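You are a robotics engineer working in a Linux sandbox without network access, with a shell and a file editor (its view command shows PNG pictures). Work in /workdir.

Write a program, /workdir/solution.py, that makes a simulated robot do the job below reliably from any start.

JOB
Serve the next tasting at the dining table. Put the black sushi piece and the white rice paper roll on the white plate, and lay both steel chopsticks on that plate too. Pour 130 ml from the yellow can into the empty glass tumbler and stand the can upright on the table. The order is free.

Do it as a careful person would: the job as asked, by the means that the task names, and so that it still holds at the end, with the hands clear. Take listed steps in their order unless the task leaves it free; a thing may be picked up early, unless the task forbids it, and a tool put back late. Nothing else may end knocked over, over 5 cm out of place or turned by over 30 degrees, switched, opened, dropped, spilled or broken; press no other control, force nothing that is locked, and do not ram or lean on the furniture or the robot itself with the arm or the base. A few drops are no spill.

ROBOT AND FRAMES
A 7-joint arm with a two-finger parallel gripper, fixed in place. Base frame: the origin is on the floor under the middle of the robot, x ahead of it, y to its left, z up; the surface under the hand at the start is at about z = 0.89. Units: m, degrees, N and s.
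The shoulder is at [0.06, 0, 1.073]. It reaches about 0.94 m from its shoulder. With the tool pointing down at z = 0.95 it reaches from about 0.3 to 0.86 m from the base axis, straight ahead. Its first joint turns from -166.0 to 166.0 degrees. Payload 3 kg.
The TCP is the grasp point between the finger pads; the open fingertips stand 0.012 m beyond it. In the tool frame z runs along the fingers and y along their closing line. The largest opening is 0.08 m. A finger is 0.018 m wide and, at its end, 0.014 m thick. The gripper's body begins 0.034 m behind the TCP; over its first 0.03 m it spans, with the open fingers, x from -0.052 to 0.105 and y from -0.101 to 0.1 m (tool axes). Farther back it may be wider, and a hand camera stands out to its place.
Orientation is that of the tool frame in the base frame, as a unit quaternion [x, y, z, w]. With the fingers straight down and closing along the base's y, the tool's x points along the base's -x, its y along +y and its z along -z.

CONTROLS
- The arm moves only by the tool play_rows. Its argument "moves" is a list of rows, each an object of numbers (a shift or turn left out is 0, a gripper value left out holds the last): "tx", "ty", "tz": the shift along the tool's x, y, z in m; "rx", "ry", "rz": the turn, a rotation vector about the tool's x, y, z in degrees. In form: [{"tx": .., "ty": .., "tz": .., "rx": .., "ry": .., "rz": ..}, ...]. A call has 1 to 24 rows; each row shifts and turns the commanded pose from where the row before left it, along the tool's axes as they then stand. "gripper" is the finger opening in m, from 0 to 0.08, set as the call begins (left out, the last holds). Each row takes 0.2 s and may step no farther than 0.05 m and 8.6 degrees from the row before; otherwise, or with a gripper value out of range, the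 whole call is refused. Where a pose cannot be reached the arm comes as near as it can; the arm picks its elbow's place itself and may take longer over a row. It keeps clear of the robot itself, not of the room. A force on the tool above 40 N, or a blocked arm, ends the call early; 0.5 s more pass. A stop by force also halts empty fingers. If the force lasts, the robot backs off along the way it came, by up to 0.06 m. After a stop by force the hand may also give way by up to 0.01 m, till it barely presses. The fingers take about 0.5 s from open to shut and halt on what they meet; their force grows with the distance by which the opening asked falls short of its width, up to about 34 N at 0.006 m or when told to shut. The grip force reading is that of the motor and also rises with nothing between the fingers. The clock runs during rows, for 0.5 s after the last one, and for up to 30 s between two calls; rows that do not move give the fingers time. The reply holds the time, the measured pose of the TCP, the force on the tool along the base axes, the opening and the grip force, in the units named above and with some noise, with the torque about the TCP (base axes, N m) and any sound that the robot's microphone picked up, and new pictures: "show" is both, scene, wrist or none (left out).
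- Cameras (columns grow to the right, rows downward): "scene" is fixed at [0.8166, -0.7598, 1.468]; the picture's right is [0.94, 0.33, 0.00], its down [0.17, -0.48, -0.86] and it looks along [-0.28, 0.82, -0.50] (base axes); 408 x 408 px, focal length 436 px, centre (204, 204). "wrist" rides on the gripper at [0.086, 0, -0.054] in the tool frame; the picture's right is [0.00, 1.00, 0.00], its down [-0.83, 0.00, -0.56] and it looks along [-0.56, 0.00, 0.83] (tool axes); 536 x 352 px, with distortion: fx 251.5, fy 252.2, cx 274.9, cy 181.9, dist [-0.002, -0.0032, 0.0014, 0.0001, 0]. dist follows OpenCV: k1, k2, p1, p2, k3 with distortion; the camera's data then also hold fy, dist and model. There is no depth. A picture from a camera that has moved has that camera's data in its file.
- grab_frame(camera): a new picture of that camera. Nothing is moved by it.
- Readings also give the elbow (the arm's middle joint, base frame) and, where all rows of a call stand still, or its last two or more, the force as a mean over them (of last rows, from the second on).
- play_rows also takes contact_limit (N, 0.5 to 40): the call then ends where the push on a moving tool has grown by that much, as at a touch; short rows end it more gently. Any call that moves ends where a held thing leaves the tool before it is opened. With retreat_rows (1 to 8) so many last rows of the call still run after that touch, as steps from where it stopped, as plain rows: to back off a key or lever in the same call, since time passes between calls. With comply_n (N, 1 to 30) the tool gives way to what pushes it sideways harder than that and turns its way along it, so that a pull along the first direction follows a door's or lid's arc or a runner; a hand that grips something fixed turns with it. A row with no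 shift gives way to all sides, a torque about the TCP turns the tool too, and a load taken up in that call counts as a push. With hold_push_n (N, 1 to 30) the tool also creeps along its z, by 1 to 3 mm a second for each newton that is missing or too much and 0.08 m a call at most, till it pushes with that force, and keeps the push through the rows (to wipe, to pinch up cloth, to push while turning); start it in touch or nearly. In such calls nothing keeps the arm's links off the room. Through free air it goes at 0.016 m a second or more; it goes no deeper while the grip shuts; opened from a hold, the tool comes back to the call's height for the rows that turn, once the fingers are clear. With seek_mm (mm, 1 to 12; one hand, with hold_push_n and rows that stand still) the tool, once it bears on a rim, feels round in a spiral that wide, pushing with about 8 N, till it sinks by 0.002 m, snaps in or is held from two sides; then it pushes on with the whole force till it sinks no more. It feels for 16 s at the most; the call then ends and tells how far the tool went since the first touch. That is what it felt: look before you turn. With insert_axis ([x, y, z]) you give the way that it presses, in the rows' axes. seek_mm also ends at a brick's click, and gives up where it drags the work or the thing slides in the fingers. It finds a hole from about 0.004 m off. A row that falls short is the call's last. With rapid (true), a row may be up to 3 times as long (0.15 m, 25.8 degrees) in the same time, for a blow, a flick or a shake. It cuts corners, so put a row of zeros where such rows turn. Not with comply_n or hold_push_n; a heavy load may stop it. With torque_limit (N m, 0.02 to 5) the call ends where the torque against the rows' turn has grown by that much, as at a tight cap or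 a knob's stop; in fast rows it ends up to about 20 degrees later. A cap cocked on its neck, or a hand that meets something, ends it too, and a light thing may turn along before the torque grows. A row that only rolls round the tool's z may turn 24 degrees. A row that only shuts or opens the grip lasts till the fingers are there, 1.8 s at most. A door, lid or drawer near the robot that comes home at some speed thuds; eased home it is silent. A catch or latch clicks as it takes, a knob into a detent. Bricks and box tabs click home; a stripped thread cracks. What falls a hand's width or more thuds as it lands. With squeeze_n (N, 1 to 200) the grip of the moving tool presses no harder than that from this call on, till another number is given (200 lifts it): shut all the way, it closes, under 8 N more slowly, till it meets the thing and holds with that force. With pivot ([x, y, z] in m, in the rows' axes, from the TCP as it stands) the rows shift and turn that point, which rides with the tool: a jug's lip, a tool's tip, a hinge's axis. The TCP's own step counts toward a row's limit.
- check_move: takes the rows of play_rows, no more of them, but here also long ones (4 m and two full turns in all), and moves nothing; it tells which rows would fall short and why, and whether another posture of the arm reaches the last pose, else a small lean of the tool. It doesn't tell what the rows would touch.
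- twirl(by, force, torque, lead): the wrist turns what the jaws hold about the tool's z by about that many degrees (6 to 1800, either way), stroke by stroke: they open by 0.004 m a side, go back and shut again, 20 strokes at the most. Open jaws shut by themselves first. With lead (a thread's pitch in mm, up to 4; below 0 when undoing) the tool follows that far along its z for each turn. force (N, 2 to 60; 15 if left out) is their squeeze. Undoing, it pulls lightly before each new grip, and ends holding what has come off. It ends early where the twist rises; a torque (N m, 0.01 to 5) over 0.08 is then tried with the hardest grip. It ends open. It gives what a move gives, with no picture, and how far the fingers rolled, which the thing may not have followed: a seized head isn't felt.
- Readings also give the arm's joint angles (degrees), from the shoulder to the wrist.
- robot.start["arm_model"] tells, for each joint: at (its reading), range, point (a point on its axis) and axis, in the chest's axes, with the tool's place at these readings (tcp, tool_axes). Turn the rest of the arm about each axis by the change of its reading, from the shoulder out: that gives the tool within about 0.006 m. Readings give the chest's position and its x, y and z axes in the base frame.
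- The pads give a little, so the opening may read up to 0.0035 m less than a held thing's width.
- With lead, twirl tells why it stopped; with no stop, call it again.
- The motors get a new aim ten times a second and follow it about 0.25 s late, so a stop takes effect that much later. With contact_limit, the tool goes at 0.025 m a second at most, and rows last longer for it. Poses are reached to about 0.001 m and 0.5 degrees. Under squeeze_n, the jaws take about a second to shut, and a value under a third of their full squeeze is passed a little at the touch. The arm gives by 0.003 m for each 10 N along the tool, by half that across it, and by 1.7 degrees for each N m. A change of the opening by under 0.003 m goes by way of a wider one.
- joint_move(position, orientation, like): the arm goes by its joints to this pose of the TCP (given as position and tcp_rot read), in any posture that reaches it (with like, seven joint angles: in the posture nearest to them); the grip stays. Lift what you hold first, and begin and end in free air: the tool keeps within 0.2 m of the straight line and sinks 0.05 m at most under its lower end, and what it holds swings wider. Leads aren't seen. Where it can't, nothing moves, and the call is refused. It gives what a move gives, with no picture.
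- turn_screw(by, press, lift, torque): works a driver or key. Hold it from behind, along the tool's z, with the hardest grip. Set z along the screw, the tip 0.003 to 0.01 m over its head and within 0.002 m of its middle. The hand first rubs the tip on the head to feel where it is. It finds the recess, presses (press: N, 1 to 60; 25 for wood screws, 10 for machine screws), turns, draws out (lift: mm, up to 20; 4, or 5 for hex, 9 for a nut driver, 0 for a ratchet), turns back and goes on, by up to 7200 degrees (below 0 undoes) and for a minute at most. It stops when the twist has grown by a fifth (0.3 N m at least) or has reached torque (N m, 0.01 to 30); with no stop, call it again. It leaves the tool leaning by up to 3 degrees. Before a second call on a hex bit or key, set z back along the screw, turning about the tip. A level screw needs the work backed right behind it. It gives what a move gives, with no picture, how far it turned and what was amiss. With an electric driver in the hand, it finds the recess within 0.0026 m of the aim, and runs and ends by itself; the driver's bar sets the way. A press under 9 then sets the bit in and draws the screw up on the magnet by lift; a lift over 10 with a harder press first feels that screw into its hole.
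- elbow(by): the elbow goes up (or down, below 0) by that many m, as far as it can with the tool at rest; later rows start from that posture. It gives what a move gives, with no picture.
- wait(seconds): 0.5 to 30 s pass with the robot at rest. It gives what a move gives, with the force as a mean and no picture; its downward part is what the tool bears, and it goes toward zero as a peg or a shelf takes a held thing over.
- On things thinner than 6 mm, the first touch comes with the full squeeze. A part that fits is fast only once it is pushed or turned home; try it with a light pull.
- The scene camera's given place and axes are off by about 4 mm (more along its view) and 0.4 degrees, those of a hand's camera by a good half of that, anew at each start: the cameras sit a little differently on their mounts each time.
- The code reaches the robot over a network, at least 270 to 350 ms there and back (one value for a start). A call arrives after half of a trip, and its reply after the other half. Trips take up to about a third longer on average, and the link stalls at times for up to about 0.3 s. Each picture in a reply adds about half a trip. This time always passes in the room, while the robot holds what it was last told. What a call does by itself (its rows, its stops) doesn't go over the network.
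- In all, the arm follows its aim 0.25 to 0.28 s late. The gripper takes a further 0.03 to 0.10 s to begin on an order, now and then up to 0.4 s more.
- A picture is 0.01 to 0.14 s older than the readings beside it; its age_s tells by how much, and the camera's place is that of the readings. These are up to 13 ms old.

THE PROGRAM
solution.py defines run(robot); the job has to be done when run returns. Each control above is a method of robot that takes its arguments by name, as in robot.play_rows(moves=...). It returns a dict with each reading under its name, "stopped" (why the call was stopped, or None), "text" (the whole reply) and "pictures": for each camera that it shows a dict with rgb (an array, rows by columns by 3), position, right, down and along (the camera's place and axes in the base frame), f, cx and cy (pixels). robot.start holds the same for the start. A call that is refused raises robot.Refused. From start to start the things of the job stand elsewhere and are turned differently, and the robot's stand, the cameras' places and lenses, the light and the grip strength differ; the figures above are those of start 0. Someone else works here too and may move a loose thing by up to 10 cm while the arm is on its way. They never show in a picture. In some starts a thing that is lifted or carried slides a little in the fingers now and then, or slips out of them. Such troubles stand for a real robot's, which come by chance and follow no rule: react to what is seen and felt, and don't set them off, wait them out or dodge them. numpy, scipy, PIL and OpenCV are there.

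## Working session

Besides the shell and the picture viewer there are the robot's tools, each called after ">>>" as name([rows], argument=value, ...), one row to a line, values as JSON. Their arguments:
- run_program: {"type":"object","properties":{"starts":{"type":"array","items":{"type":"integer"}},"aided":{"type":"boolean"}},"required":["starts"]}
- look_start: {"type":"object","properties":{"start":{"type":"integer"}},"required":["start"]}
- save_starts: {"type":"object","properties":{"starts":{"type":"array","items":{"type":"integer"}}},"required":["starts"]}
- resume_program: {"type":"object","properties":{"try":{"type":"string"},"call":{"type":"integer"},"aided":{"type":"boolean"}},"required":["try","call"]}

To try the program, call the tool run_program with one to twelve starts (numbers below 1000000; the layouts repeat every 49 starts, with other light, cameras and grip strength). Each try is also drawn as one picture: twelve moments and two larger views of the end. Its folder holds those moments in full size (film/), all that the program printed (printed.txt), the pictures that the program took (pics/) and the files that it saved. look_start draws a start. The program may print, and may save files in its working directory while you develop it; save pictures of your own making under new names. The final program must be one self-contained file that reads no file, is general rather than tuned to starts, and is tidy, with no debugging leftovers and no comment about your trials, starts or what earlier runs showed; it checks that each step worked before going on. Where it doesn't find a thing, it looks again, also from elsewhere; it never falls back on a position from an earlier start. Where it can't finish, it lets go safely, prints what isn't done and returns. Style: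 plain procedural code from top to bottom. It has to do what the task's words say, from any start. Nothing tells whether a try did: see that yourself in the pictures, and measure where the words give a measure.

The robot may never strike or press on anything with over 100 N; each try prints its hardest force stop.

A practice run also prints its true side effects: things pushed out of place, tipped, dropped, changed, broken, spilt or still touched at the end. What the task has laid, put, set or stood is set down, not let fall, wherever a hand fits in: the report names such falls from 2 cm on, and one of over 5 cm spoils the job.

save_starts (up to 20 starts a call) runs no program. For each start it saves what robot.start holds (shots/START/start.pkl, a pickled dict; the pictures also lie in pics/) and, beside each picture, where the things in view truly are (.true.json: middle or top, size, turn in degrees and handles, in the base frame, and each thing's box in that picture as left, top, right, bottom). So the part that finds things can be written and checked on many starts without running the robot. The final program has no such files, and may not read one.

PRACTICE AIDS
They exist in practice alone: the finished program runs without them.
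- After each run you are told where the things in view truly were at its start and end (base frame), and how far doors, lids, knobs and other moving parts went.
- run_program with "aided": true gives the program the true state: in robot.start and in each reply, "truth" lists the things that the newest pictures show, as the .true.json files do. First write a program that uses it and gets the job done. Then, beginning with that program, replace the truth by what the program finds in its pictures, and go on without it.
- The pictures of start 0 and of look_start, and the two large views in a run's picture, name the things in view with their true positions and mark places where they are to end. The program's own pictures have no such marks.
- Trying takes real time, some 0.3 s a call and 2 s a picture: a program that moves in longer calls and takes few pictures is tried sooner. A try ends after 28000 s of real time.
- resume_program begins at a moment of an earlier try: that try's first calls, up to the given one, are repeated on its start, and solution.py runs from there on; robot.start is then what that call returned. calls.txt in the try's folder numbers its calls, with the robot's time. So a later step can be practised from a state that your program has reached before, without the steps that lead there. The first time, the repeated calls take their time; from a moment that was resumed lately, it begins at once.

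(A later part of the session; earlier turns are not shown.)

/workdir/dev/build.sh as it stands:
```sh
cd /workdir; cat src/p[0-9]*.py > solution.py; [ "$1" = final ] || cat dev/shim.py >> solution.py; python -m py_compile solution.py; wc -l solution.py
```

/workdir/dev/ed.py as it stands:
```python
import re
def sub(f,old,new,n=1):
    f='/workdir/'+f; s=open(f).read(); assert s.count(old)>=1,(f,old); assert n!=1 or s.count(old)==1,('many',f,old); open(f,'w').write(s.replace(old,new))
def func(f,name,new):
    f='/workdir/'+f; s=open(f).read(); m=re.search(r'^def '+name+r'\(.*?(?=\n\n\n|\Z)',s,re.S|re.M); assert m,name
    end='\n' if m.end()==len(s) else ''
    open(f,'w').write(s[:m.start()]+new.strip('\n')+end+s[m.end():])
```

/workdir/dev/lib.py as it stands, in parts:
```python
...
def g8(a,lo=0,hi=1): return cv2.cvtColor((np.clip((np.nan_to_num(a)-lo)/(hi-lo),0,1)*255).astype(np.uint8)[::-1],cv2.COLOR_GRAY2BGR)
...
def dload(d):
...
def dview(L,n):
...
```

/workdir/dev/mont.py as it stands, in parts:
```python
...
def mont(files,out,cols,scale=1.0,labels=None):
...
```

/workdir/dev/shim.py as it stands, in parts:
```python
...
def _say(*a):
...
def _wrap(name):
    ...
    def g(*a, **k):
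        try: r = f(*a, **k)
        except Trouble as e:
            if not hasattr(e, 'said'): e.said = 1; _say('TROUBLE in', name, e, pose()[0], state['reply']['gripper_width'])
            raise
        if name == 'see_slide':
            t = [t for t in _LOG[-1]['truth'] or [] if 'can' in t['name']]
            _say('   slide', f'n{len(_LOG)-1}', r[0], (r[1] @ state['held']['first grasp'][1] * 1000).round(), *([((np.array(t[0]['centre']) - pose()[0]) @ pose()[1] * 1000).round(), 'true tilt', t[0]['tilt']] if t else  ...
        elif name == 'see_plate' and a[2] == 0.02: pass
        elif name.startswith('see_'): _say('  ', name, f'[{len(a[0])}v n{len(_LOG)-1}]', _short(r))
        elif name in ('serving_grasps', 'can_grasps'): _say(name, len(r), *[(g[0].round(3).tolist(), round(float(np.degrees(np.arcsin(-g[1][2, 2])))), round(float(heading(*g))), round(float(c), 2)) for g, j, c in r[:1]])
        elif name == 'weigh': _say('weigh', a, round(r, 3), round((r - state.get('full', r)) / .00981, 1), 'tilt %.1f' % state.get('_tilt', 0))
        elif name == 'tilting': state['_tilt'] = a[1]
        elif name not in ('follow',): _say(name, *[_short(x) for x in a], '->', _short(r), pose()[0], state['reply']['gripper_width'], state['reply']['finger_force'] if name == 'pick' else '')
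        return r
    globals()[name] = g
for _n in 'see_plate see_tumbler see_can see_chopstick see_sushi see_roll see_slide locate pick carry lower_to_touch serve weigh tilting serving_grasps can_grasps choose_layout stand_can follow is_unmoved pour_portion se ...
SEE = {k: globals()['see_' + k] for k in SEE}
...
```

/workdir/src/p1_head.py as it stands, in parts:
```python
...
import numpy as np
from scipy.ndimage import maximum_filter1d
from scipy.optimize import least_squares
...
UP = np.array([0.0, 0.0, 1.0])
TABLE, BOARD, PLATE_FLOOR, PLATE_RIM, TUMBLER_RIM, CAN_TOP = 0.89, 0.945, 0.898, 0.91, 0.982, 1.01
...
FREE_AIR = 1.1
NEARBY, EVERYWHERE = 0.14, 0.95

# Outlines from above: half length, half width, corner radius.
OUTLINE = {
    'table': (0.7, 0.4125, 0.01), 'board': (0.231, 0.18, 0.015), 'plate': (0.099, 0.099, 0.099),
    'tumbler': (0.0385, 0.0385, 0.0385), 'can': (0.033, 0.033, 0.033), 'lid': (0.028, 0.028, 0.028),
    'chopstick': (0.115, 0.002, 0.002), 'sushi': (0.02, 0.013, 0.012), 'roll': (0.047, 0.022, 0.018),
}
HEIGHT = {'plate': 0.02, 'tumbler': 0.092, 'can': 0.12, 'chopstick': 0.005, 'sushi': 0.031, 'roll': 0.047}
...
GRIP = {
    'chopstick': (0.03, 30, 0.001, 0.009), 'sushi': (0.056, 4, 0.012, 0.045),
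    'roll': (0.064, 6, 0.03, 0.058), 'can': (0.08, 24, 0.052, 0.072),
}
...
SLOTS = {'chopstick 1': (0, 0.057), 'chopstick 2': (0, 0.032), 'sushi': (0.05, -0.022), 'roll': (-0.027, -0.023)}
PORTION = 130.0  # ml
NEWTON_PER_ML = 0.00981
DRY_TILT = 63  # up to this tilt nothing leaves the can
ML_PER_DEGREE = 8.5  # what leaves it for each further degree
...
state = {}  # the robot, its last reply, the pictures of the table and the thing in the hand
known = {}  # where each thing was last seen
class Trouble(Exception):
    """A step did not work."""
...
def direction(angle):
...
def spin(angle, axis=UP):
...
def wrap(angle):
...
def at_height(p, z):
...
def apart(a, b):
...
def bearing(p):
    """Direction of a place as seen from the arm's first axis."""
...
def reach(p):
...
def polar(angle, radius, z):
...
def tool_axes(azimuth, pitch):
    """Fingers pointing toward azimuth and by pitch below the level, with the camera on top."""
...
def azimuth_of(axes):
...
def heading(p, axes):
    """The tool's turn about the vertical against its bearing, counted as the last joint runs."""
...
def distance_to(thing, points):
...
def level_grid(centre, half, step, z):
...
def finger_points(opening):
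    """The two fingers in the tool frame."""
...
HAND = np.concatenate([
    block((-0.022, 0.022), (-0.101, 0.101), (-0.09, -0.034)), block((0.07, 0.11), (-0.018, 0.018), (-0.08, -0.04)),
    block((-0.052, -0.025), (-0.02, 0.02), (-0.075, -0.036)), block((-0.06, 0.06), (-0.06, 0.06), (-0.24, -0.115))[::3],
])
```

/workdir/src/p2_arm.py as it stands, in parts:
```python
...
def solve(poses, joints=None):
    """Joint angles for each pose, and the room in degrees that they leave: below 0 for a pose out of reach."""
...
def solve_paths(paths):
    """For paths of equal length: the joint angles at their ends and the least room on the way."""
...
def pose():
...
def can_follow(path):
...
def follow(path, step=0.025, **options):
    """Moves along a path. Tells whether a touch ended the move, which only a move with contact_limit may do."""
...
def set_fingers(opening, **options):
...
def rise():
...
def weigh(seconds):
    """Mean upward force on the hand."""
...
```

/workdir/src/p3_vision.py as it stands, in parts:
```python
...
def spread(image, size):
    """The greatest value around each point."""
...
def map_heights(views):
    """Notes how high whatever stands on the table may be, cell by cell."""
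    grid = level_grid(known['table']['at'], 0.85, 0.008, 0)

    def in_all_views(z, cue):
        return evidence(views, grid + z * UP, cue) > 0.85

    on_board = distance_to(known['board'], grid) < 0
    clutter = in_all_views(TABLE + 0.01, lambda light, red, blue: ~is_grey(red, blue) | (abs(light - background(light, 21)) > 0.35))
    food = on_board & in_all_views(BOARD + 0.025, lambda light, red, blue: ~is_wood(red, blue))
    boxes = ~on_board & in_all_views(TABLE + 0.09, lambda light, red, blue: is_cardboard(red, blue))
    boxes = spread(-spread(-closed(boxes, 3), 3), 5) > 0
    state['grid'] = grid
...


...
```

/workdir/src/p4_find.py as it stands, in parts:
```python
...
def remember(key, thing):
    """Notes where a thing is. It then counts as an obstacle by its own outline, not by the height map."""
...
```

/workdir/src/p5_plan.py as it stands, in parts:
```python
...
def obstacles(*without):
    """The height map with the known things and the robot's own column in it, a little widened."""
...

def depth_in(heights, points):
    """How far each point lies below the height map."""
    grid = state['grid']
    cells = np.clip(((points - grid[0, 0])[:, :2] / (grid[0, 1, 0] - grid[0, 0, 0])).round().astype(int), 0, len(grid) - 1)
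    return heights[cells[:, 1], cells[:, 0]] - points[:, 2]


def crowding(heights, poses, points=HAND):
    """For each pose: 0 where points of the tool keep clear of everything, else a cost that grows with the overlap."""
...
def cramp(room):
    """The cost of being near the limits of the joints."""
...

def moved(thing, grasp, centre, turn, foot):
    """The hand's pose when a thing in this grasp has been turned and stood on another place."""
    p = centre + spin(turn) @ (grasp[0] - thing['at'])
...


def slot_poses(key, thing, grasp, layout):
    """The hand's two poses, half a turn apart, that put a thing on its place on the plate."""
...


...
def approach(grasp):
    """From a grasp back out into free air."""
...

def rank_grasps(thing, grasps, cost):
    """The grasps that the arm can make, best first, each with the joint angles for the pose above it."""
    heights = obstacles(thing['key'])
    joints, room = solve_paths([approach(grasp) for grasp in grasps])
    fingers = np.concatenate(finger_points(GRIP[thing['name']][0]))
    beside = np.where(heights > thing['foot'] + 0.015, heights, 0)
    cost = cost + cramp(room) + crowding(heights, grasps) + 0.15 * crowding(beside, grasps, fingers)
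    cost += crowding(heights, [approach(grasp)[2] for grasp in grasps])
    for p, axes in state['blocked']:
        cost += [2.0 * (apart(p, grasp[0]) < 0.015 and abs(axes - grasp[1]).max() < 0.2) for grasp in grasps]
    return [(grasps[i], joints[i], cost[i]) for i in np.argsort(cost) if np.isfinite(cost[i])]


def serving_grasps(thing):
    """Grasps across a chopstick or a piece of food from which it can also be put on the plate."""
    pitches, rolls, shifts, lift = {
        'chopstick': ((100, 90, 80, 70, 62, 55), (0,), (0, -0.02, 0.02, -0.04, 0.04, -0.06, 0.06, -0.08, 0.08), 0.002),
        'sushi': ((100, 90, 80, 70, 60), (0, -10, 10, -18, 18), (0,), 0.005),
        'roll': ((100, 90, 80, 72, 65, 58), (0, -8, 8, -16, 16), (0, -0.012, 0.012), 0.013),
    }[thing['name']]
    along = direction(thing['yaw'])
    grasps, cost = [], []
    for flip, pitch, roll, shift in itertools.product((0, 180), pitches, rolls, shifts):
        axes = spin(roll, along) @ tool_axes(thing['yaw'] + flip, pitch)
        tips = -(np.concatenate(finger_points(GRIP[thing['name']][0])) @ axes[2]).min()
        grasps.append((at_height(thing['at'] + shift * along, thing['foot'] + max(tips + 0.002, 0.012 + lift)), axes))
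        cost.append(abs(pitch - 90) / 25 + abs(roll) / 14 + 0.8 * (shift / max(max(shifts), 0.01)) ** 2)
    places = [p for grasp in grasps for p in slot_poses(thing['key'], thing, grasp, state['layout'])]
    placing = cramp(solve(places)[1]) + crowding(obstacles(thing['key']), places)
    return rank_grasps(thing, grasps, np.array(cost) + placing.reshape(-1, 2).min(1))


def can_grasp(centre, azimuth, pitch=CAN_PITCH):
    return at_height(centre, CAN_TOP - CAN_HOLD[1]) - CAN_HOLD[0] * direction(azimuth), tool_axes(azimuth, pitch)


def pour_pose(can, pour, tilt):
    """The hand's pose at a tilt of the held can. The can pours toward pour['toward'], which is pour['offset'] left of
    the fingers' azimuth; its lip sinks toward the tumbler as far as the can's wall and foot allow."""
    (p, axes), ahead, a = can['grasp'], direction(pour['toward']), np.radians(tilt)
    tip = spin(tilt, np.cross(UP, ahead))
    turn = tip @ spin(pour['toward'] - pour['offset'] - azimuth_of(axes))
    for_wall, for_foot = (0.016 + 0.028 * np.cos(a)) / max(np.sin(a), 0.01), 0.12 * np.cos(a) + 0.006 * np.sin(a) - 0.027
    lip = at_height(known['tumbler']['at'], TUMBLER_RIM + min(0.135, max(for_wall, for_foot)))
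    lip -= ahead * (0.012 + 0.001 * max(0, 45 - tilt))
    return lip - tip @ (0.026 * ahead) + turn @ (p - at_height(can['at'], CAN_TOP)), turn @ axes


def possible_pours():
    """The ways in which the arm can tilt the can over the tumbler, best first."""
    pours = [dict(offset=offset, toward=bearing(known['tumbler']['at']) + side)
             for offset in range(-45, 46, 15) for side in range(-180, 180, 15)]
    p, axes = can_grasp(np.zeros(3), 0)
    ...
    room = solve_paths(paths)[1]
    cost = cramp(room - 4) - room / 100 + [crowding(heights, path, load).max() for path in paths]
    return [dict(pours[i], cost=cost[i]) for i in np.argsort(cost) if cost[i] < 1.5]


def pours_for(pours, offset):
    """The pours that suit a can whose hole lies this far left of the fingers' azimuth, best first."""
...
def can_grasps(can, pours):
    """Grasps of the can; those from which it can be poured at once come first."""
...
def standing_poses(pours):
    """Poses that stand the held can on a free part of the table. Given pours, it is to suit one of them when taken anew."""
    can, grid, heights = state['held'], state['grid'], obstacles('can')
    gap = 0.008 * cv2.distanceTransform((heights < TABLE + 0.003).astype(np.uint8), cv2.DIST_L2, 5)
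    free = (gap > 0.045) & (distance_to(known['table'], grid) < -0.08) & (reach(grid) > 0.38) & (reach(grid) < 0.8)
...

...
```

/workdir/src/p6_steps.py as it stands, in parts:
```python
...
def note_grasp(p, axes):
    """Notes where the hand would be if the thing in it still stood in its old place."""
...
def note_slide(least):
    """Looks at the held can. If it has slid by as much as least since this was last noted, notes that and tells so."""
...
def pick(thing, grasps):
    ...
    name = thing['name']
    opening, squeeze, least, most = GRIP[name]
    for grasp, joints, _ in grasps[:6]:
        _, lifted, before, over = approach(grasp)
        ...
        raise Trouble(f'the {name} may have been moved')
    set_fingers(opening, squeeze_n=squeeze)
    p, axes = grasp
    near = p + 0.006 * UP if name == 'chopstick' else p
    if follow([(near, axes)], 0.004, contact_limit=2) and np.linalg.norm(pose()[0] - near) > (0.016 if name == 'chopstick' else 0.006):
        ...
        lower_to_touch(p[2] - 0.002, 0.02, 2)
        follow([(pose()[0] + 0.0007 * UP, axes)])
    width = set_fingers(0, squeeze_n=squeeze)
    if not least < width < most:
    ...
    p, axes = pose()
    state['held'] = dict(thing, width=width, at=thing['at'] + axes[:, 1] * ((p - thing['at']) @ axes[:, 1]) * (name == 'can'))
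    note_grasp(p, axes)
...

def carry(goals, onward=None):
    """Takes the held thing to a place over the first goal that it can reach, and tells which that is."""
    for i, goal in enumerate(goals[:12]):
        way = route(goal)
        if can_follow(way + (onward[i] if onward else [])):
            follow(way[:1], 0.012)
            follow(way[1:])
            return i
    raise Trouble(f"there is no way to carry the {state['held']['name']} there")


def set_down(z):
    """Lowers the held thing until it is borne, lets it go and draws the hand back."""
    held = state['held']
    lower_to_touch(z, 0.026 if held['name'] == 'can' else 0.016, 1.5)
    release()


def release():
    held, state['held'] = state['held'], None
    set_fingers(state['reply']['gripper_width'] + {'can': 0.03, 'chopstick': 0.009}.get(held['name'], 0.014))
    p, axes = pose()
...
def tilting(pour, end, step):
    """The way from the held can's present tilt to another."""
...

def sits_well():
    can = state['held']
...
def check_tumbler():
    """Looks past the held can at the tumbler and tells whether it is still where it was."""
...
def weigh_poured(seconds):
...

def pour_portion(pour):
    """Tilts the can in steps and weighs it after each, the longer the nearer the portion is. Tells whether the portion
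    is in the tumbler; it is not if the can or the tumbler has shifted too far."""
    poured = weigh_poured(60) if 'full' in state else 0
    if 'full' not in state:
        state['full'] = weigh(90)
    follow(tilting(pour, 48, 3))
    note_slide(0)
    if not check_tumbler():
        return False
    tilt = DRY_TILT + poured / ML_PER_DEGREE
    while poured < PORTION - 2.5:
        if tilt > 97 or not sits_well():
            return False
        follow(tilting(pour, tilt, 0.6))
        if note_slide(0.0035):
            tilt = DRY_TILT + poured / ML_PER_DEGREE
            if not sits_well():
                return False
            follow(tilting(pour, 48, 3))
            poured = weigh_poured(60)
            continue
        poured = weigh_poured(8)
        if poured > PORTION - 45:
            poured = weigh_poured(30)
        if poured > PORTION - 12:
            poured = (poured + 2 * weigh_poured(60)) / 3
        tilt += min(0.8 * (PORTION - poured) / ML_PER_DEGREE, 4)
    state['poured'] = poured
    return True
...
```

View /workdir/dev/m1.png

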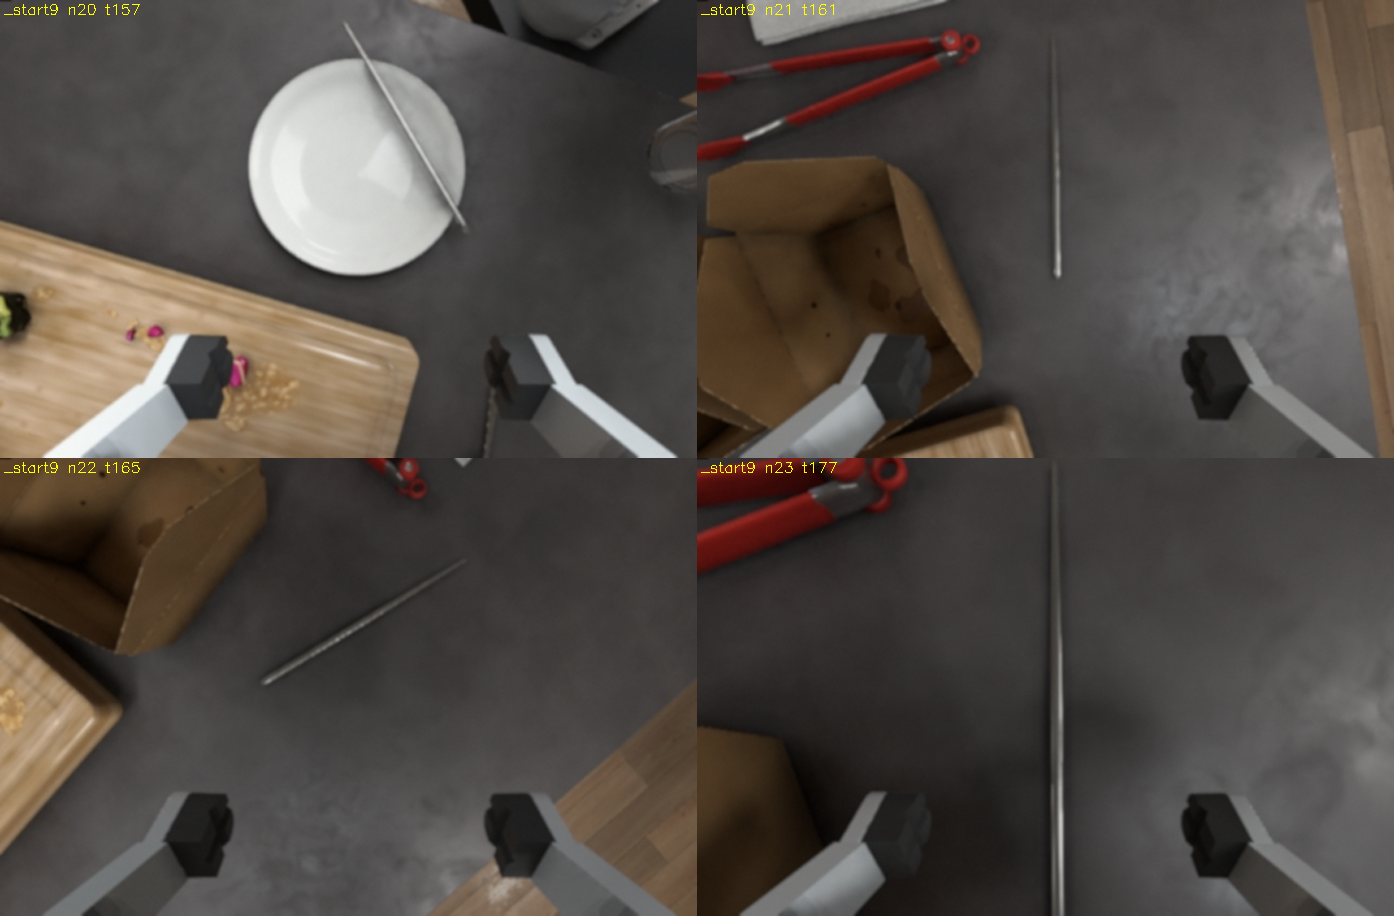

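```bash
cd /workdir; cp -r src dev/src_v13; cat > /tmp/e1.py <<'E'
exec(open('/workdir/dev/ed.py').read())
P1,P2,P5,P6='src/p1_head.py','src/p2_arm.py','src/p5_plan.py','src/p6_steps.py'
sub(P1,"from scipy.ndimage import maximum_filter1d","from scipy.ndimage import grey_erosion, maximum_filter1d")
sub(P1,"'chopstick': (0.03, 30, 0.001, 0.009)","'chopstick': (0.03, 12, 0.001, 0.009)")
sub(P1,"'can': (0.08, 24, 0.052, 0.072)","'can': (0.08, 24, 0.045, 0.072)")
func(P5,'depth_in','''
def depth_in(heights, points):
    """How far each point lies below the height map."""
    grid = state['grid']
    cells = np.clip(((points - grid[0, 0])[..., :2] / CELL).round().astype(int), 0, len(grid) - 1)
    return heights[cells[..., 1], cells[..., 0]] - points[..., 2]
''')
sub(P1,"NEARBY, EVERYWHERE = 0.14, 0.95\n","NEARBY, EVERYWHERE = 0.14, 0.95\nCELL = 0.008  # of the height map\n")
sub('src/p3_vision.py',"level_grid(known['table']['at'], 0.85, 0.008, 0)","level_grid(known['table']['at'], 0.85, CELL, 0)")
sub(P5,"gap = 0.008 * cv2","gap = CELL * cv2")
sub(P5,'''def slot_poses(key, thing, grasp, layout):''','''def as_held(thing, grasp):
    """A thing as it is once the fingers have shut: they draw a can or a chopstick to their middle."""
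    p, axes = grasp
    if thing['name'] not in ('can', 'chopstick'):
        return dict(thing)
    return dict(thing, at=thing['at'] + axes[:, 1] * ((p - thing['at']) @ axes[:, 1]), yaw=azimuth_of(axes))


def opening_for(thing, grasp):
    return min(0.08, GRIP[thing['name']][0] + 2 * max(0, distance_to(thing, grasp[0])))


def slot_poses(key, thing, grasp, layout):''')
func(P5,'rank_grasps','''
def rank_grasps(thing, grasps, cost):
    """The grasps that the arm can make, best first, each with the joint angles for the pose above it."""
    heights, thin = obstacles(thing['key']), thing['name'] == 'chopstick'
    paths = [approach(grasp) for grasp in grasps]
    joints, room = solve_paths(paths)
    cost = cost + cramp(room) + crowding(heights, grasps) + crowding(heights, [path[2] for path in paths])
    beside = np.where(heights > thing['foot'] + (0.003 if thin else 0.015), heights, 0)
    for i, grasp in enumerate(grasps):
        fingers = np.concatenate(finger_points(opening_for(thing, grasp)))
        cost[i] += (0.5 if thin else 0.15) * crowding(beside, [grasp], fingers)[0]
        cost[i] += 2 * sum(apart(p, grasp[0]) < 0.015 and abs(axes - grasp[1]).max() < 0.2 for p, axes in state['blocked'])
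    return [(grasps[i], joints[i], cost[i]) for i in np.argsort(cost) if np.isfinite(cost[i])]
''')
func(P5,'serving_grasps','''
def serving_grasps(thing):
    """Grasps across a chopstick or a piece of food from which it can also be put on the plate. Where room is short,
    the hand leans, rolls, takes hold off the middle, or comes down aside of a chopstick or askew to it."""
    lift, *choices = {
        'chopstick': (0.002, (100, 90, 80, 70, 62, 55), (0,), np.arange(-0.06, 0.07, 0.02), (0, -0.027, 0.027), (0, -25, 25)),
        'sushi': (0.005, (100, 90, 80, 70, 60), (0, -10, 10, -18, 18), (0,), (0,), (0,)),
        'roll': (0.013, (100, 90, 80, 72, 65, 58), (0, -8, 8, -16, 16), (0, -0.012, 0.012), (0,), (0,)),
    }[thing['name']]
    along, across = direction(thing['yaw']), direction(thing['yaw'] + 90)
    grasps, cost = [], []
    for flip, pitch, roll, shift, aside, skew in itertools.product((0, 180), *choices):
        axes = spin(roll, along) @ tool_axes(thing['yaw'] + flip + skew, pitch)
        tips = -(np.concatenate(finger_points(GRIP[thing['name']][0])) @ axes[2]).min()
        p = thing['at'] + shift * along + aside * across
        grasps.append((at_height(p, thing['foot'] + max(tips + 0.002, 0.012 + lift)), axes))
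        off_middle = shift / OUTLINE[thing['name']][0]
        cost.append(abs(pitch - 90) / 25 + abs(roll) / 14 + 9 * off_middle ** 2 + abs(aside) / 0.05 + abs(skew) / 35)
    places = [p for grasp in grasps for p in slot_poses(thing['key'], as_held(thing, grasp), grasp, state['layout'])]
    placing = cramp(solve(places)[1]) + crowding(obstacles(thing['key']), places)
    return rank_grasps(thing, grasps, np.array(cost) + placing.reshape(-1, 2).min(1))
''')
func(P5,'pour_pose','''
def pour_pose(can, pour, tilt):
    """The hand's pose at a tilt of the held can. The can pours toward pour['toward'], which is pour['offset'] left of
    the fingers' azimuth. It starts beside the tumbler, with its foot pour['foot'] over the table, and its lip comes
    in over the rim as low as its wall allows."""
    (p, axes), ahead, a = can['grasp'], direction(pour['toward']), np.radians(tilt)
    tip = spin(tilt, np.cross(UP, ahead))
    turn = tip @ spin(pour['toward'] - pour['offset'] - azimuth_of(axes))
    for_wall = TUMBLER_RIM + min(0.048, (0.016 + 0.028 * np.cos(a)) / max(np.sin(a), 0.01))
    for_foot = TABLE + pour['foot'] + HEIGHT['can'] * np.cos(a) + 0.006 * np.sin(a)
    lip = at_height(known['tumbler']['at'], max(for_wall, for_foot)) - ahead * (0.012 + 0.0012 * max(0, 55 - tilt))
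    return lip - tip @ (0.026 * ahead) + turn @ (p - at_height(can['at'], CAN_TOP)), turn @ axes
''')
sub(P5,'''    pours = [dict(offset=offset, toward=bearing(known['tumbler']['at']) + side)
             for offset in range(-45, 46, 15) for side in range(-180, 180, 15)]''','''    pours = [dict(offset=offset, toward=bearing(known['tumbler']['at']) + side, foot=foot)
             for offset in range(-45, 46, 15) for side in range(-180, 180, 15) for foot in (0.02, 0.065)]''')
sub(P5,'''    cost = cramp(room - 4) - room / 100 + [crowding(heights, path, load).max() for path in paths]
''','''    cost = cramp(room - 4) - room / 100 + [crowding(heights, path, load).max() for path in paths]
    cost += [10 * (pour['foot'] - 0.02) for pour in pours]
''')
func(P5,'route','''
def cheapest_cells(toll, first, last):
    """The cells on the cheapest way through a block of tolls above 0."""
    steps = np.array(list(itertools.product((-1, 0, 1), repeat=3)))
    lengths = np.linalg.norm(steps, axis=1)
    toll = np.pad(toll, 1, constant_values=np.inf)
    left = np.full(toll.shape, np.inf)
    left[tuple(last + 1)] = 0
    for _ in range(sum(toll.shape)):
        left = np.minimum(left, toll + grey_erosion(left, structure=-lengths.reshape(3, 3, 3)))
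    cells = [first + 1]
    while left[tuple(cells[-1])] > 0:
        around = cells[-1] + steps
        cells.append(around[np.argmin(left[tuple(around.T)] + lengths)])
    return np.array(cells) - 1


def route(goal, clearance):
    """A way for the held thing to a place over a goal. It leads round what stands on the table rather than over it,
    so that the thing stays low. The way is sought by bearing, reach and the part of its turn that the hand has made."""
    (p0, axes0), (p1, axes1), held = pose(), goal, state['held']
    (angle0, angle1), (reach0, reach1) = bearing(np.array([p0, p1])), reach(np.array([p0, p1]))
    turn = heading(p1, axes1) - heading(p0, axes0)
    lean = Rotation.from_matrix(axes0.T @ spin(angle0 - angle1 - turn) @ axes1).as_rotvec(degrees=True)
    parts = np.linspace(0, 1, 2 + int((abs(turn) + np.linalg.norm(lean)) / 10))
    angles = np.unique(np.r_[np.arange(min(angle0, angle1) - 18, max(angle0, angle1) + 18, 1.5), angle0, angle1])
    radii = np.unique(np.r_[np.arange(min(reach0, reach1, 0.55) - 0.1, max(reach0, reach1) + 0.12, 0.015), reach0, reach1])

    def pose_at(part, angle, radius, z):
        return polar(angle, radius, z), spin(angle - angle0 + part * turn) @ axes0 @ spin(part, lean)

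    heights, hand = obstacles(held['key']), p0 + HAND @ axes0.T
    for point in hand[depth_in(heights, hand) > 0]:  # there is nothing where the hand is
        heights = np.where(apart(state['grid'], point) < 0.011, np.minimum(heights, point[2] - 0.008), heights)
    points = np.concatenate([HAND + 0.012 * axes0[2], held['points'], *finger_points(held['width'])])

    def least_heights(ground, part, angle, radii):
        p, axes = pose_at(part, angle, 0, 0)
        return depth_in(ground, p + np.outer(radii, direction(angle))[:, None] + points @ axes.T).max(1)

    with_skirt = heights + 0.1 * (spread(heights, 5) + spread(heights, 9) - 2 * heights)
    lift = np.array([[least_heights(with_skirt, part, angle, radii) for angle in angles] for part in parts])
    room = solve([pose_at(part, angle0, radius, max(p0[2], p1[2]) + 0.01) for part in parts for radius in radii])[1]
    toll = 0.1 + (lift - lift.min()) / 0.004 + 5 * np.minimum(cramp(room), 20).reshape(len(parts), 1, -1)
    first, last = (np.array([part, angles.searchsorted(angle), radii.searchsorted(radius)])
                   for part, angle, radius in ((0, angle0, reach0), (len(parts) - 1, angle1, reach1)))
    way = [(parts[i], angles[j], radii[k]) for i, j, k in cheapest_cells(toll, first, last)]
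    z = maximum_filter1d([least_heights(heights, *place)[0] + clearance for place in way], 3)
    z[0], z[-1] = max(z[0], p0[2]), max(z[-1], p1[2])
    z = (z - 0.02 * abs(np.subtract.outer(range(len(z)), range(len(z))))).max(1)
    return [pose_at(*place, height) for place, height in zip(way, z)]
''')
sub(P6,"    opening, squeeze, least, most = GRIP[name]\n","    _, squeeze, least, most = GRIP[name]\n")
sub(P6,"    set_fingers(opening, squeeze_n=squeeze)\n    p, axes = grasp\n","    opening = opening_for(thing, grasp)\n    set_fingers(opening, squeeze_n=squeeze)\n    p, axes = grasp\n")
sub(P6,"        follow([(pose()[0] + 0.0007 * UP, axes)])\n","")
sub(P6,"dict(thing, width=width, at=thing['at'] + axes[:, 1] * ((p - thing['at']) @ axes[:, 1]) * (name == 'can'))","dict(as_held(thing, (p, axes)), width=width)")
func(P6,'carry','''
def carry(goals, onward=None):
    """Takes the held thing slowly to a place over the first goal that it can reach, and tells which that is.
    After a touch it goes on a little higher."""
    name = state['held']['name']
    for clearance in (0.02, 0.03, 0.045, 0.06):
        for i, goal in enumerate(goals[:8]):
            way = route(goal, clearance)
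            if can_follow(way + (onward[i] if onward else [])):
                break
        else:
            raise Trouble(f'there is no way to carry the {name} there')
        if not follow(way, contact_limit=2):
            return i
    raise Trouble(f'the {name} met something on its way')
''')
sub(P6,"""        release()
    rise()
    set_fingers(0.08)
""","""        release()
    if state['reply']['gripper_width'] < 0.07:
        set_fingers(state['reply']['gripper_width'] + 0.012)
    rise()
    set_fingers(0.08)
""")
sub(P6,'''def sits_well():''','''def tilt_dry(pour, end):
    """Tilts the can within the range in which nothing leaves it."""
    if follow(tilting(pour, end, 3), contact_limit=3):
        raise Trouble('the can met something beside the tumbler')


def tilt_back(pour):
    follow(tilting(pour, HALF_TILT, 3))
    note_slide(0)


def sits_well():''')
sub(P1,"DRY_TILT = 63 ","HALF_TILT = 48  # here the camera looks past the can at the tumbler\nDRY_TILT = 63 ")
func(P6,'pour_portion','''
def pour_portion(pour):
    """Tilts the can in steps and weighs it after each, the longer the nearer the portion is. Notes the amount once the
    portion is in the tumbler, and breaks off if the can or the tumbler has shifted too far. Ends at half tilt."""
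    poured = weigh_poured(60) if 'full' in state else 0
    if 'full' not in state:
        state['full'] = weigh(90)
    tilt_dry(pour, HALF_TILT)
    note_slide(0)
    if not check_tumbler():
        return
    tilt = DRY_TILT + poured / ML_PER_DEGREE
    while poured < PORTION - 2.5 and tilt < 97 and sits_well():
        follow(tilting(pour, tilt, 0.6))
        if note_slide(0.0035):
            tilt = DRY_TILT + poured / ML_PER_DEGREE
            tilt_back(pour)
            poured = weigh_poured(60)
            continue
        poured = weigh_poured(8)
        if poured > PORTION - 45:
            poured = weigh_poured(30)
        if poured > PORTION - 12:
            poured = (poured + 2 * weigh_poured(60)) / 3
        tilt += min(0.8 * (PORTION - poured) / ML_PER_DEGREE, 4)
    if poured >= PORTION - 2.5:
        state['poured'] = poured
    tilt_back(pour)
''')
sub(P6,'''            try:
                pour_portion(pour)
            finally:
                if state['held']:
                    follow(tilting(pour, 0, 3))
''','''            try:
                pour_portion(pour)
            finally:
                if state['held']:
                    tilt_dry(pour, 0)
''')
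E
python /tmp/e1.py
cat > dev/t_route.py <<'E'
exec(open('/workdir/dev/lib.py').read())
ims=[];lab=[]
for a in sys.argv[1:]:
    L=dload(a); dview(L,11); state['blocked']=[]
    Tc=[t for e in L for t in e['truth'] or [] if t['name']=='sparkling water can'][0]
    im=cv2.resize(cv2.applyColorMap(g8(obstacles(),0.88,1.05),cv2.COLORMAP_JET),None,fx=3,fy=3,interpolation=cv2.INTER_NEAREST)
    def px(p): c=(p-state['grid'][0,0])[:2]/CELL; return int(3*c[0]+1),int(3*(len(state['grid'])-1-c[1])+1)
    out=[]
    for key in (*SLOTS,'can'):
        thing=known[key]; t0=time.time()
        if key=='can':
            pours=possible_pours(); thing=dict(thing,opening=bearing(thing['at'])); g=can_grasps(thing,pours)
        else: g=serving_grasps(thing)
        (p,ax),_,c=g[0]; t1=time.time()
        state['held']=h=dict(as_held(thing,(p,ax)),width={'can':.064,'roll':.046,'sushi':.02}.get(key,.003)); note_grasp(p,ax)
        state['reply']=dict(position=p+.018*UP,tcp_rot=Rotation.from_matrix(ax).as_quat())
        if key=='can':
            f=pours_for(pours,thing['opening']-azimuth_of(ax)); goal=pour_pose(h,f[0],0) if f else standing_poses(pours)[0][0]; out.append(f"foot {f and f[0]['foot']} n{len(pours)}")
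        else:
            goals=slot_poses(key,h,h['grasp'],state['layout']); goal=goals[np.argmin(cramp(solve(goals)[1])+crowding(obstacles(key),goals)+[abs(heading(*q)-heading(p,ax))/400 for q in goals])]
        way=route(goal,.02); t2=time.time()
        z=np.array([w[0][2] for w in way])-(p[2]-thing['foot'])-TABLE
        d=(p-thing['at'])@spin(thing['yaw'])
        out.append(f"{key[:2]} c{c:.1f} p{np.degrees(np.arcsin(-ax[2,2])):.0f} sh{d[0]*1000:.0f} as{d[1]*1000:.0f} sk{wrap(2*(azimuth_of(ax)-thing['yaw']))/2:.0f} n{len(way)} z{z.max()*1000:.0f} room{solve(way)[1].min():.0f} t{t1-t0:.0f}/{t2-t1:.0f} |")
        for w,zz in zip(way,z): cv2.circle(im,px(w[0]),2,(255,255,255) if zz<.025 else (0,255,0) if zz<.045 else (0,0,0),-1)
        for q in HAND[::3]: im[px(p+ax@q)[::-1]]=(255,0,255)
        if key!='can': remember(key,dict(thing,at=known['plate']['at']+spin(state['layout'])@np.r_[SLOTS[key],0],yaw=state['layout']))
    print(a,*out); ims.append(im[40:520,20:560]); lab.append(a)
mont(ims,'/workdir/dev/m1.png',3,1,lab)
E
time python dev/t_route.py 013_start9 013_start14 013_start19 013_start7 013_start5 013_start1
```

```text
013_start9 ch c0.0 p90 sh0 as0 sk0 n26 z40 room15 t4/1 | ch c2.1 p70 sh0 as27 sk25 n34 z43 room16 t4/4 | su c0.3 p90 sh0 as0 sk0 n22 z75 room9 t1/0 | ro c0.7 p72 sh0 as0 sk0 n29 z75 room17 t1/3 | foot 0.02 n59 ca c-0.1 p45 sh-0 as-4 sk88 n28 z20 room20 t3/5 |
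013_start14 ch c0.8 p70 sh0 as0 sk0 n51 z40 room15 t4/5 | ch c1.6 p70 sh-20 as27 sk0 n29 z45 room16 t3/1 | su c0.8 p80 sh0 as0 sk0 n29 z75 room11 t0/2 | ro c1.9 p72 sh0 as0 sk0 n44 z75 room6 t1/7 | foot 0.02 n152 ca c-0.3 p45 sh-4 as-1 sk9 n44 z20 room48 t3/5 |
013_start19 ch c0.0 p90 sh0 as0 sk0 n21 z40 room17 t4/1 | ch c0.5 p90 sh-0 as27 sk0 n26 z45 room13 t4/2 | su c1.0 p80 sh0 as0 sk0 n27 z75 room12 t1/3 | ro c2.6 p74 sh0 as0 sk0 n36 z77 room13 t1/2 | foot 0.02 n177 ca c-0.3 p45 sh-4 as1 sk-20 n41 z55 room19 t3/4 |Traceback (most recent call last):
  File "/workdir/dev/t_route.py", line 4, in <module>
    L=dload(a); dview(L,11); state['blocked']=[]
  File "<string>", line 38, in dload
FileNotFoundError: [Errno 2] No such file or directory: '/workdir/runs/013_start7/dev.pkl'

real	1m24.485s
user	1m18.402s
sys	0m0.846s
```

View /workdir/dev/m1.png

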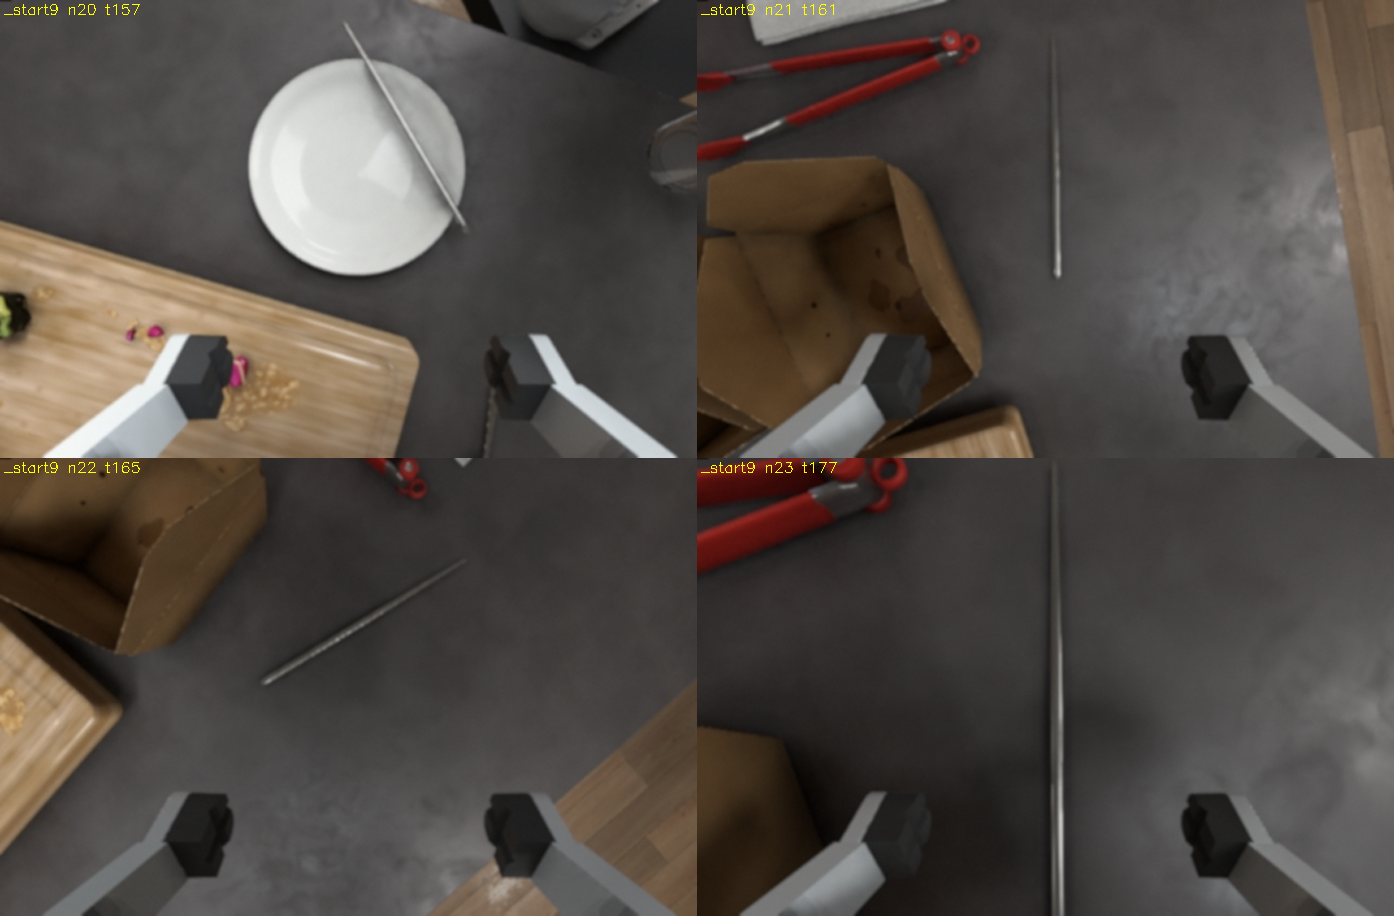

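```bash
cd /workdir; ls runs/013_start{7,22,14,9}; tail -3 runs/013_start7/calls.txt runs/013_start22/calls.txt | cut -c1-200; time python dev/t_route.py 013_start9 013_start14 013_start19 013_start4 013_start5 013_start1
```

```text
runs/013_start14:
dev.pkl
log.txt
pics
printed.txt
solution.py

runs/013_start22:
log.txt
pics
printed.txt
solution.py

runs/013_start7:
log.txt
pics
printed.txt
solution.py

runs/013_start9:
calls.txt
dev.pkl
film
film.png
log.txt
pics
printed.txt
solution.py
013_start9 ch c0.0 p90 sh0 as0 sk0 n26 z40 room15 t4/1 | ch c2.1 p70 sh0 as27 sk25 n34 z43 room16 t4/3 | su c0.3 p90 sh0 as0 sk0 n22 z75 room9 t0/0 | ro c0.7 p72 sh0 as0 sk0 n29 z75 room17 t1/2 | foot 0.02 n59 ca c-0.1 p45 sh-0 as-4 sk88 n28 z20 room20 t2/5 |
013_start14 ch c0.8 p70 sh0 as0 sk0 n51 z40 room15 t4/5 | ch c1.6 p70 sh-20 as27 sk0 n29 z45 room16 t3/1 | su c0.8 p80 sh0 as0 sk0 n29 z75 room11 t0/2 | ro c1.9 p72 sh0 as0 sk0 n44 z75 room6 t1/6 | foot 0.02 n152 ca c-0.3 p45 sh-4 as-1 sk9 n44 z20 room48 t2/4 |
013_start19 ch c0.0 p90 sh0 as0 sk0 n21 z40 room17 t4/1 | ch c0.5 p90 sh-0 as27 sk0 n26 z45 room13 t4/2 | su c1.0 p80 sh0 as0 sk0 n27 z75 room12 t0/2 | ro c2.6 p74 sh0 as0 sk0 n36 z77 room13 t1/2 | foot 0.02 n177 ca c-0.3 p45 sh-4 as1 sk-20 n41 z55 room19 t2/4 |
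013_start4 ch c0.0 p90 sh0 as0 sk0 n30 z40 room19 t3/2 | ch c0.0 p90 sh0 as0 sk0 n29 z45 room16 t3/1 | su c0.1 p90 sh0 as0 sk0 n24 z75 room13 t0/1 | ro c2.1 p71 sh12 as0 sk0 n37 z75 room13 t1/2 | foot 0.02 n191 ca c-0.4 p45 sh-4 as-0 sk5 n27 z20 room27 t3/3 |
013_start5 ch c0.0 p90 sh0 as0 sk0 n27 z40 room25 t3/1 | ch c0.0 p90 sh0 as0 sk0 n24 z45 room14 t3/1 | su c0.2 p90 sh0 as0 sk0 n23 z75 room12 t0/0 | ro c1.1 p80 sh0 as0 sk0 n34 z75 room19 t1/2 | foot 0.02 n202 ca c-0.5 p45 sh-4 as-1 sk9 n23 z20 room58 t2/2 |
013_start1 ch c0.0 p90 sh0 as0 sk0 n28 z40 room14 t3/1 | ch c0.0 p90 sh0 as0 sk0 n25 z43 room18 t3/2 | su c0.0 p90 sh0 as0 sk0 n18 z75 room22 t0/0 | ro c1.7 p80 sh12 as0 sk0 n31 z107 room30 t1/2 | foot 0.02 n230 ca c-0.4 p45 sh-3 as2 sk-36 n39 z55 room22 t3/3 |tail: option used in invalid context -- 3

real	2m9.052s
user	2m6.327s
sys	0m0.653s
```

View /workdir/dev/m1.png

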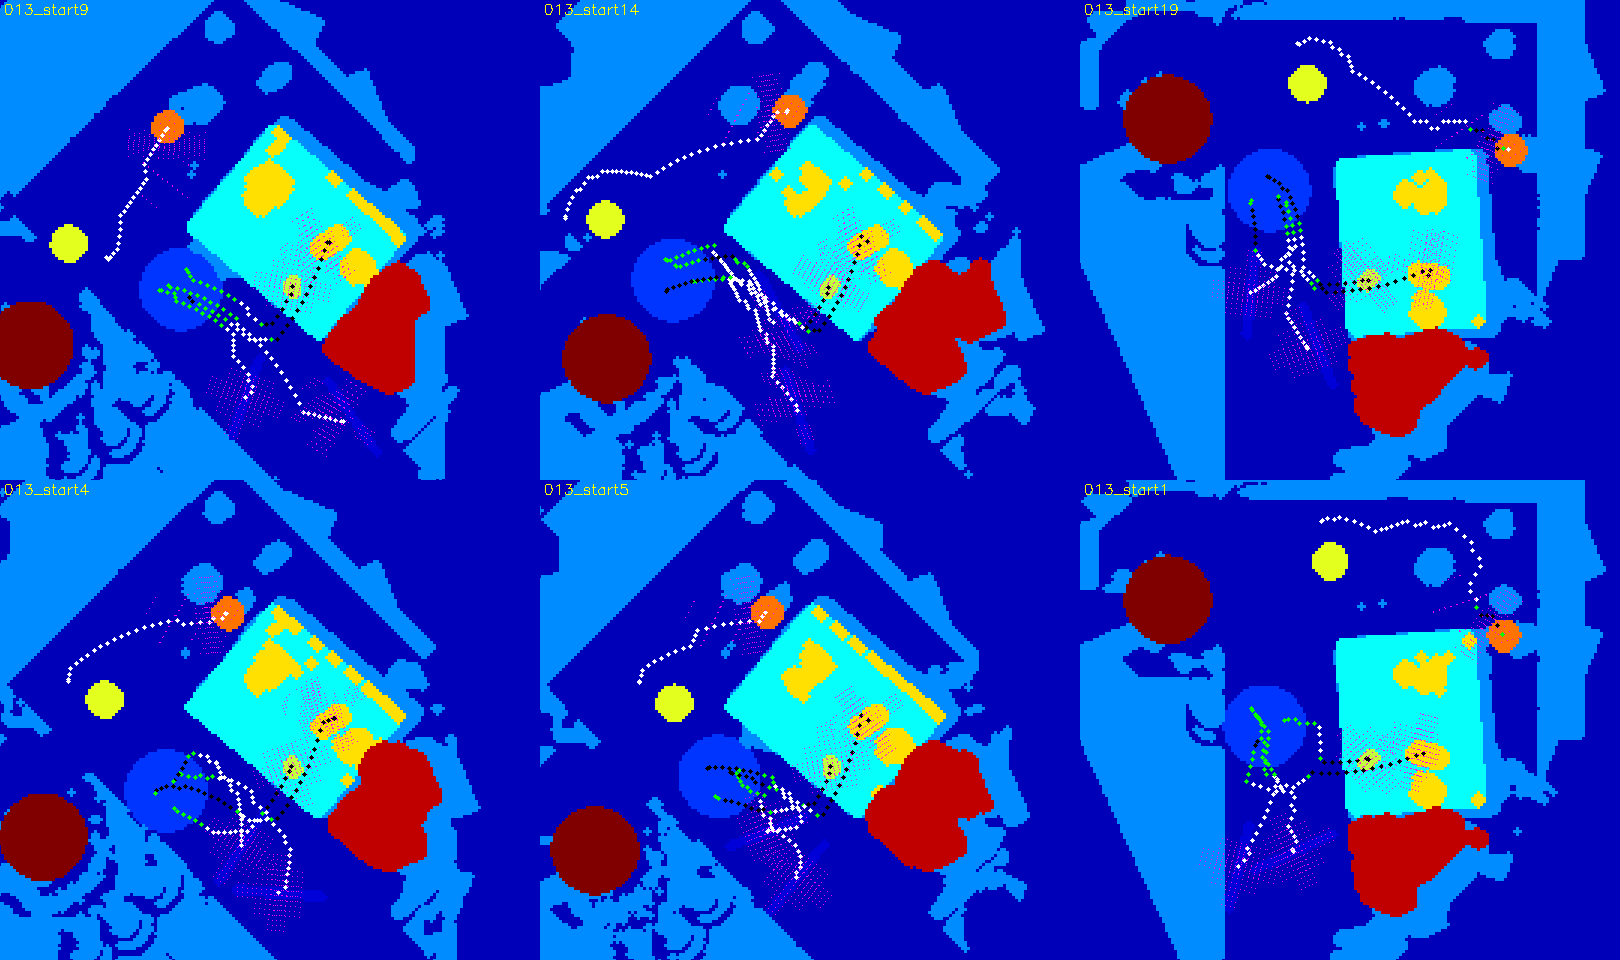

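```bash
cd /workdir; cat > /tmp/e2.py <<'E'
exec(open('/workdir/dev/ed.py').read())
P1,P2,P5,P6='src/p1_head.py','src/p2_arm.py','src/p5_plan.py','src/p6_steps.py'
sub(P5,'''def moved(thing,''','''def brink(points):
    """The cost of holding a thing near the edge of the table or beyond it."""
    return np.maximum(0, distance_to(known['table'], points) + 0.08) / 0.04


def moved(thing,''')
sub(P5,"    cost += [10 * (pour['foot'] - 0.02) for pour in pours]\n","    cost += [10 * (pour['foot'] - 0.02) + brink(path[0][0]) for pour, path in zip(pours, paths)]\n")
sub(P5,"""reshape(len(parts), 1, -1)
""","""reshape(len(parts), 1, -1)
    toll += 4 * brink(state['axis'] + direction(angles)[:, None] * radii[:, None])
""")
sub('dev/shim.py',"serve_drink learn_table","serve_drink tilt_dry check_tumbler learn_table")
sub('dev/shim.py',"elif name not in ('follow',): _say","elif name == 'follow' and r and k.get('contact_limit') and len(a[0]) > 1: _say('TOUCH', pose()[0], state['reply']['ft_force'], state['reply']['gripper_width'])\n        elif name not in ('follow',): _say")
E
python /tmp/e2.py; bash dev/build.sh
```

```text
1355 solution.py
```

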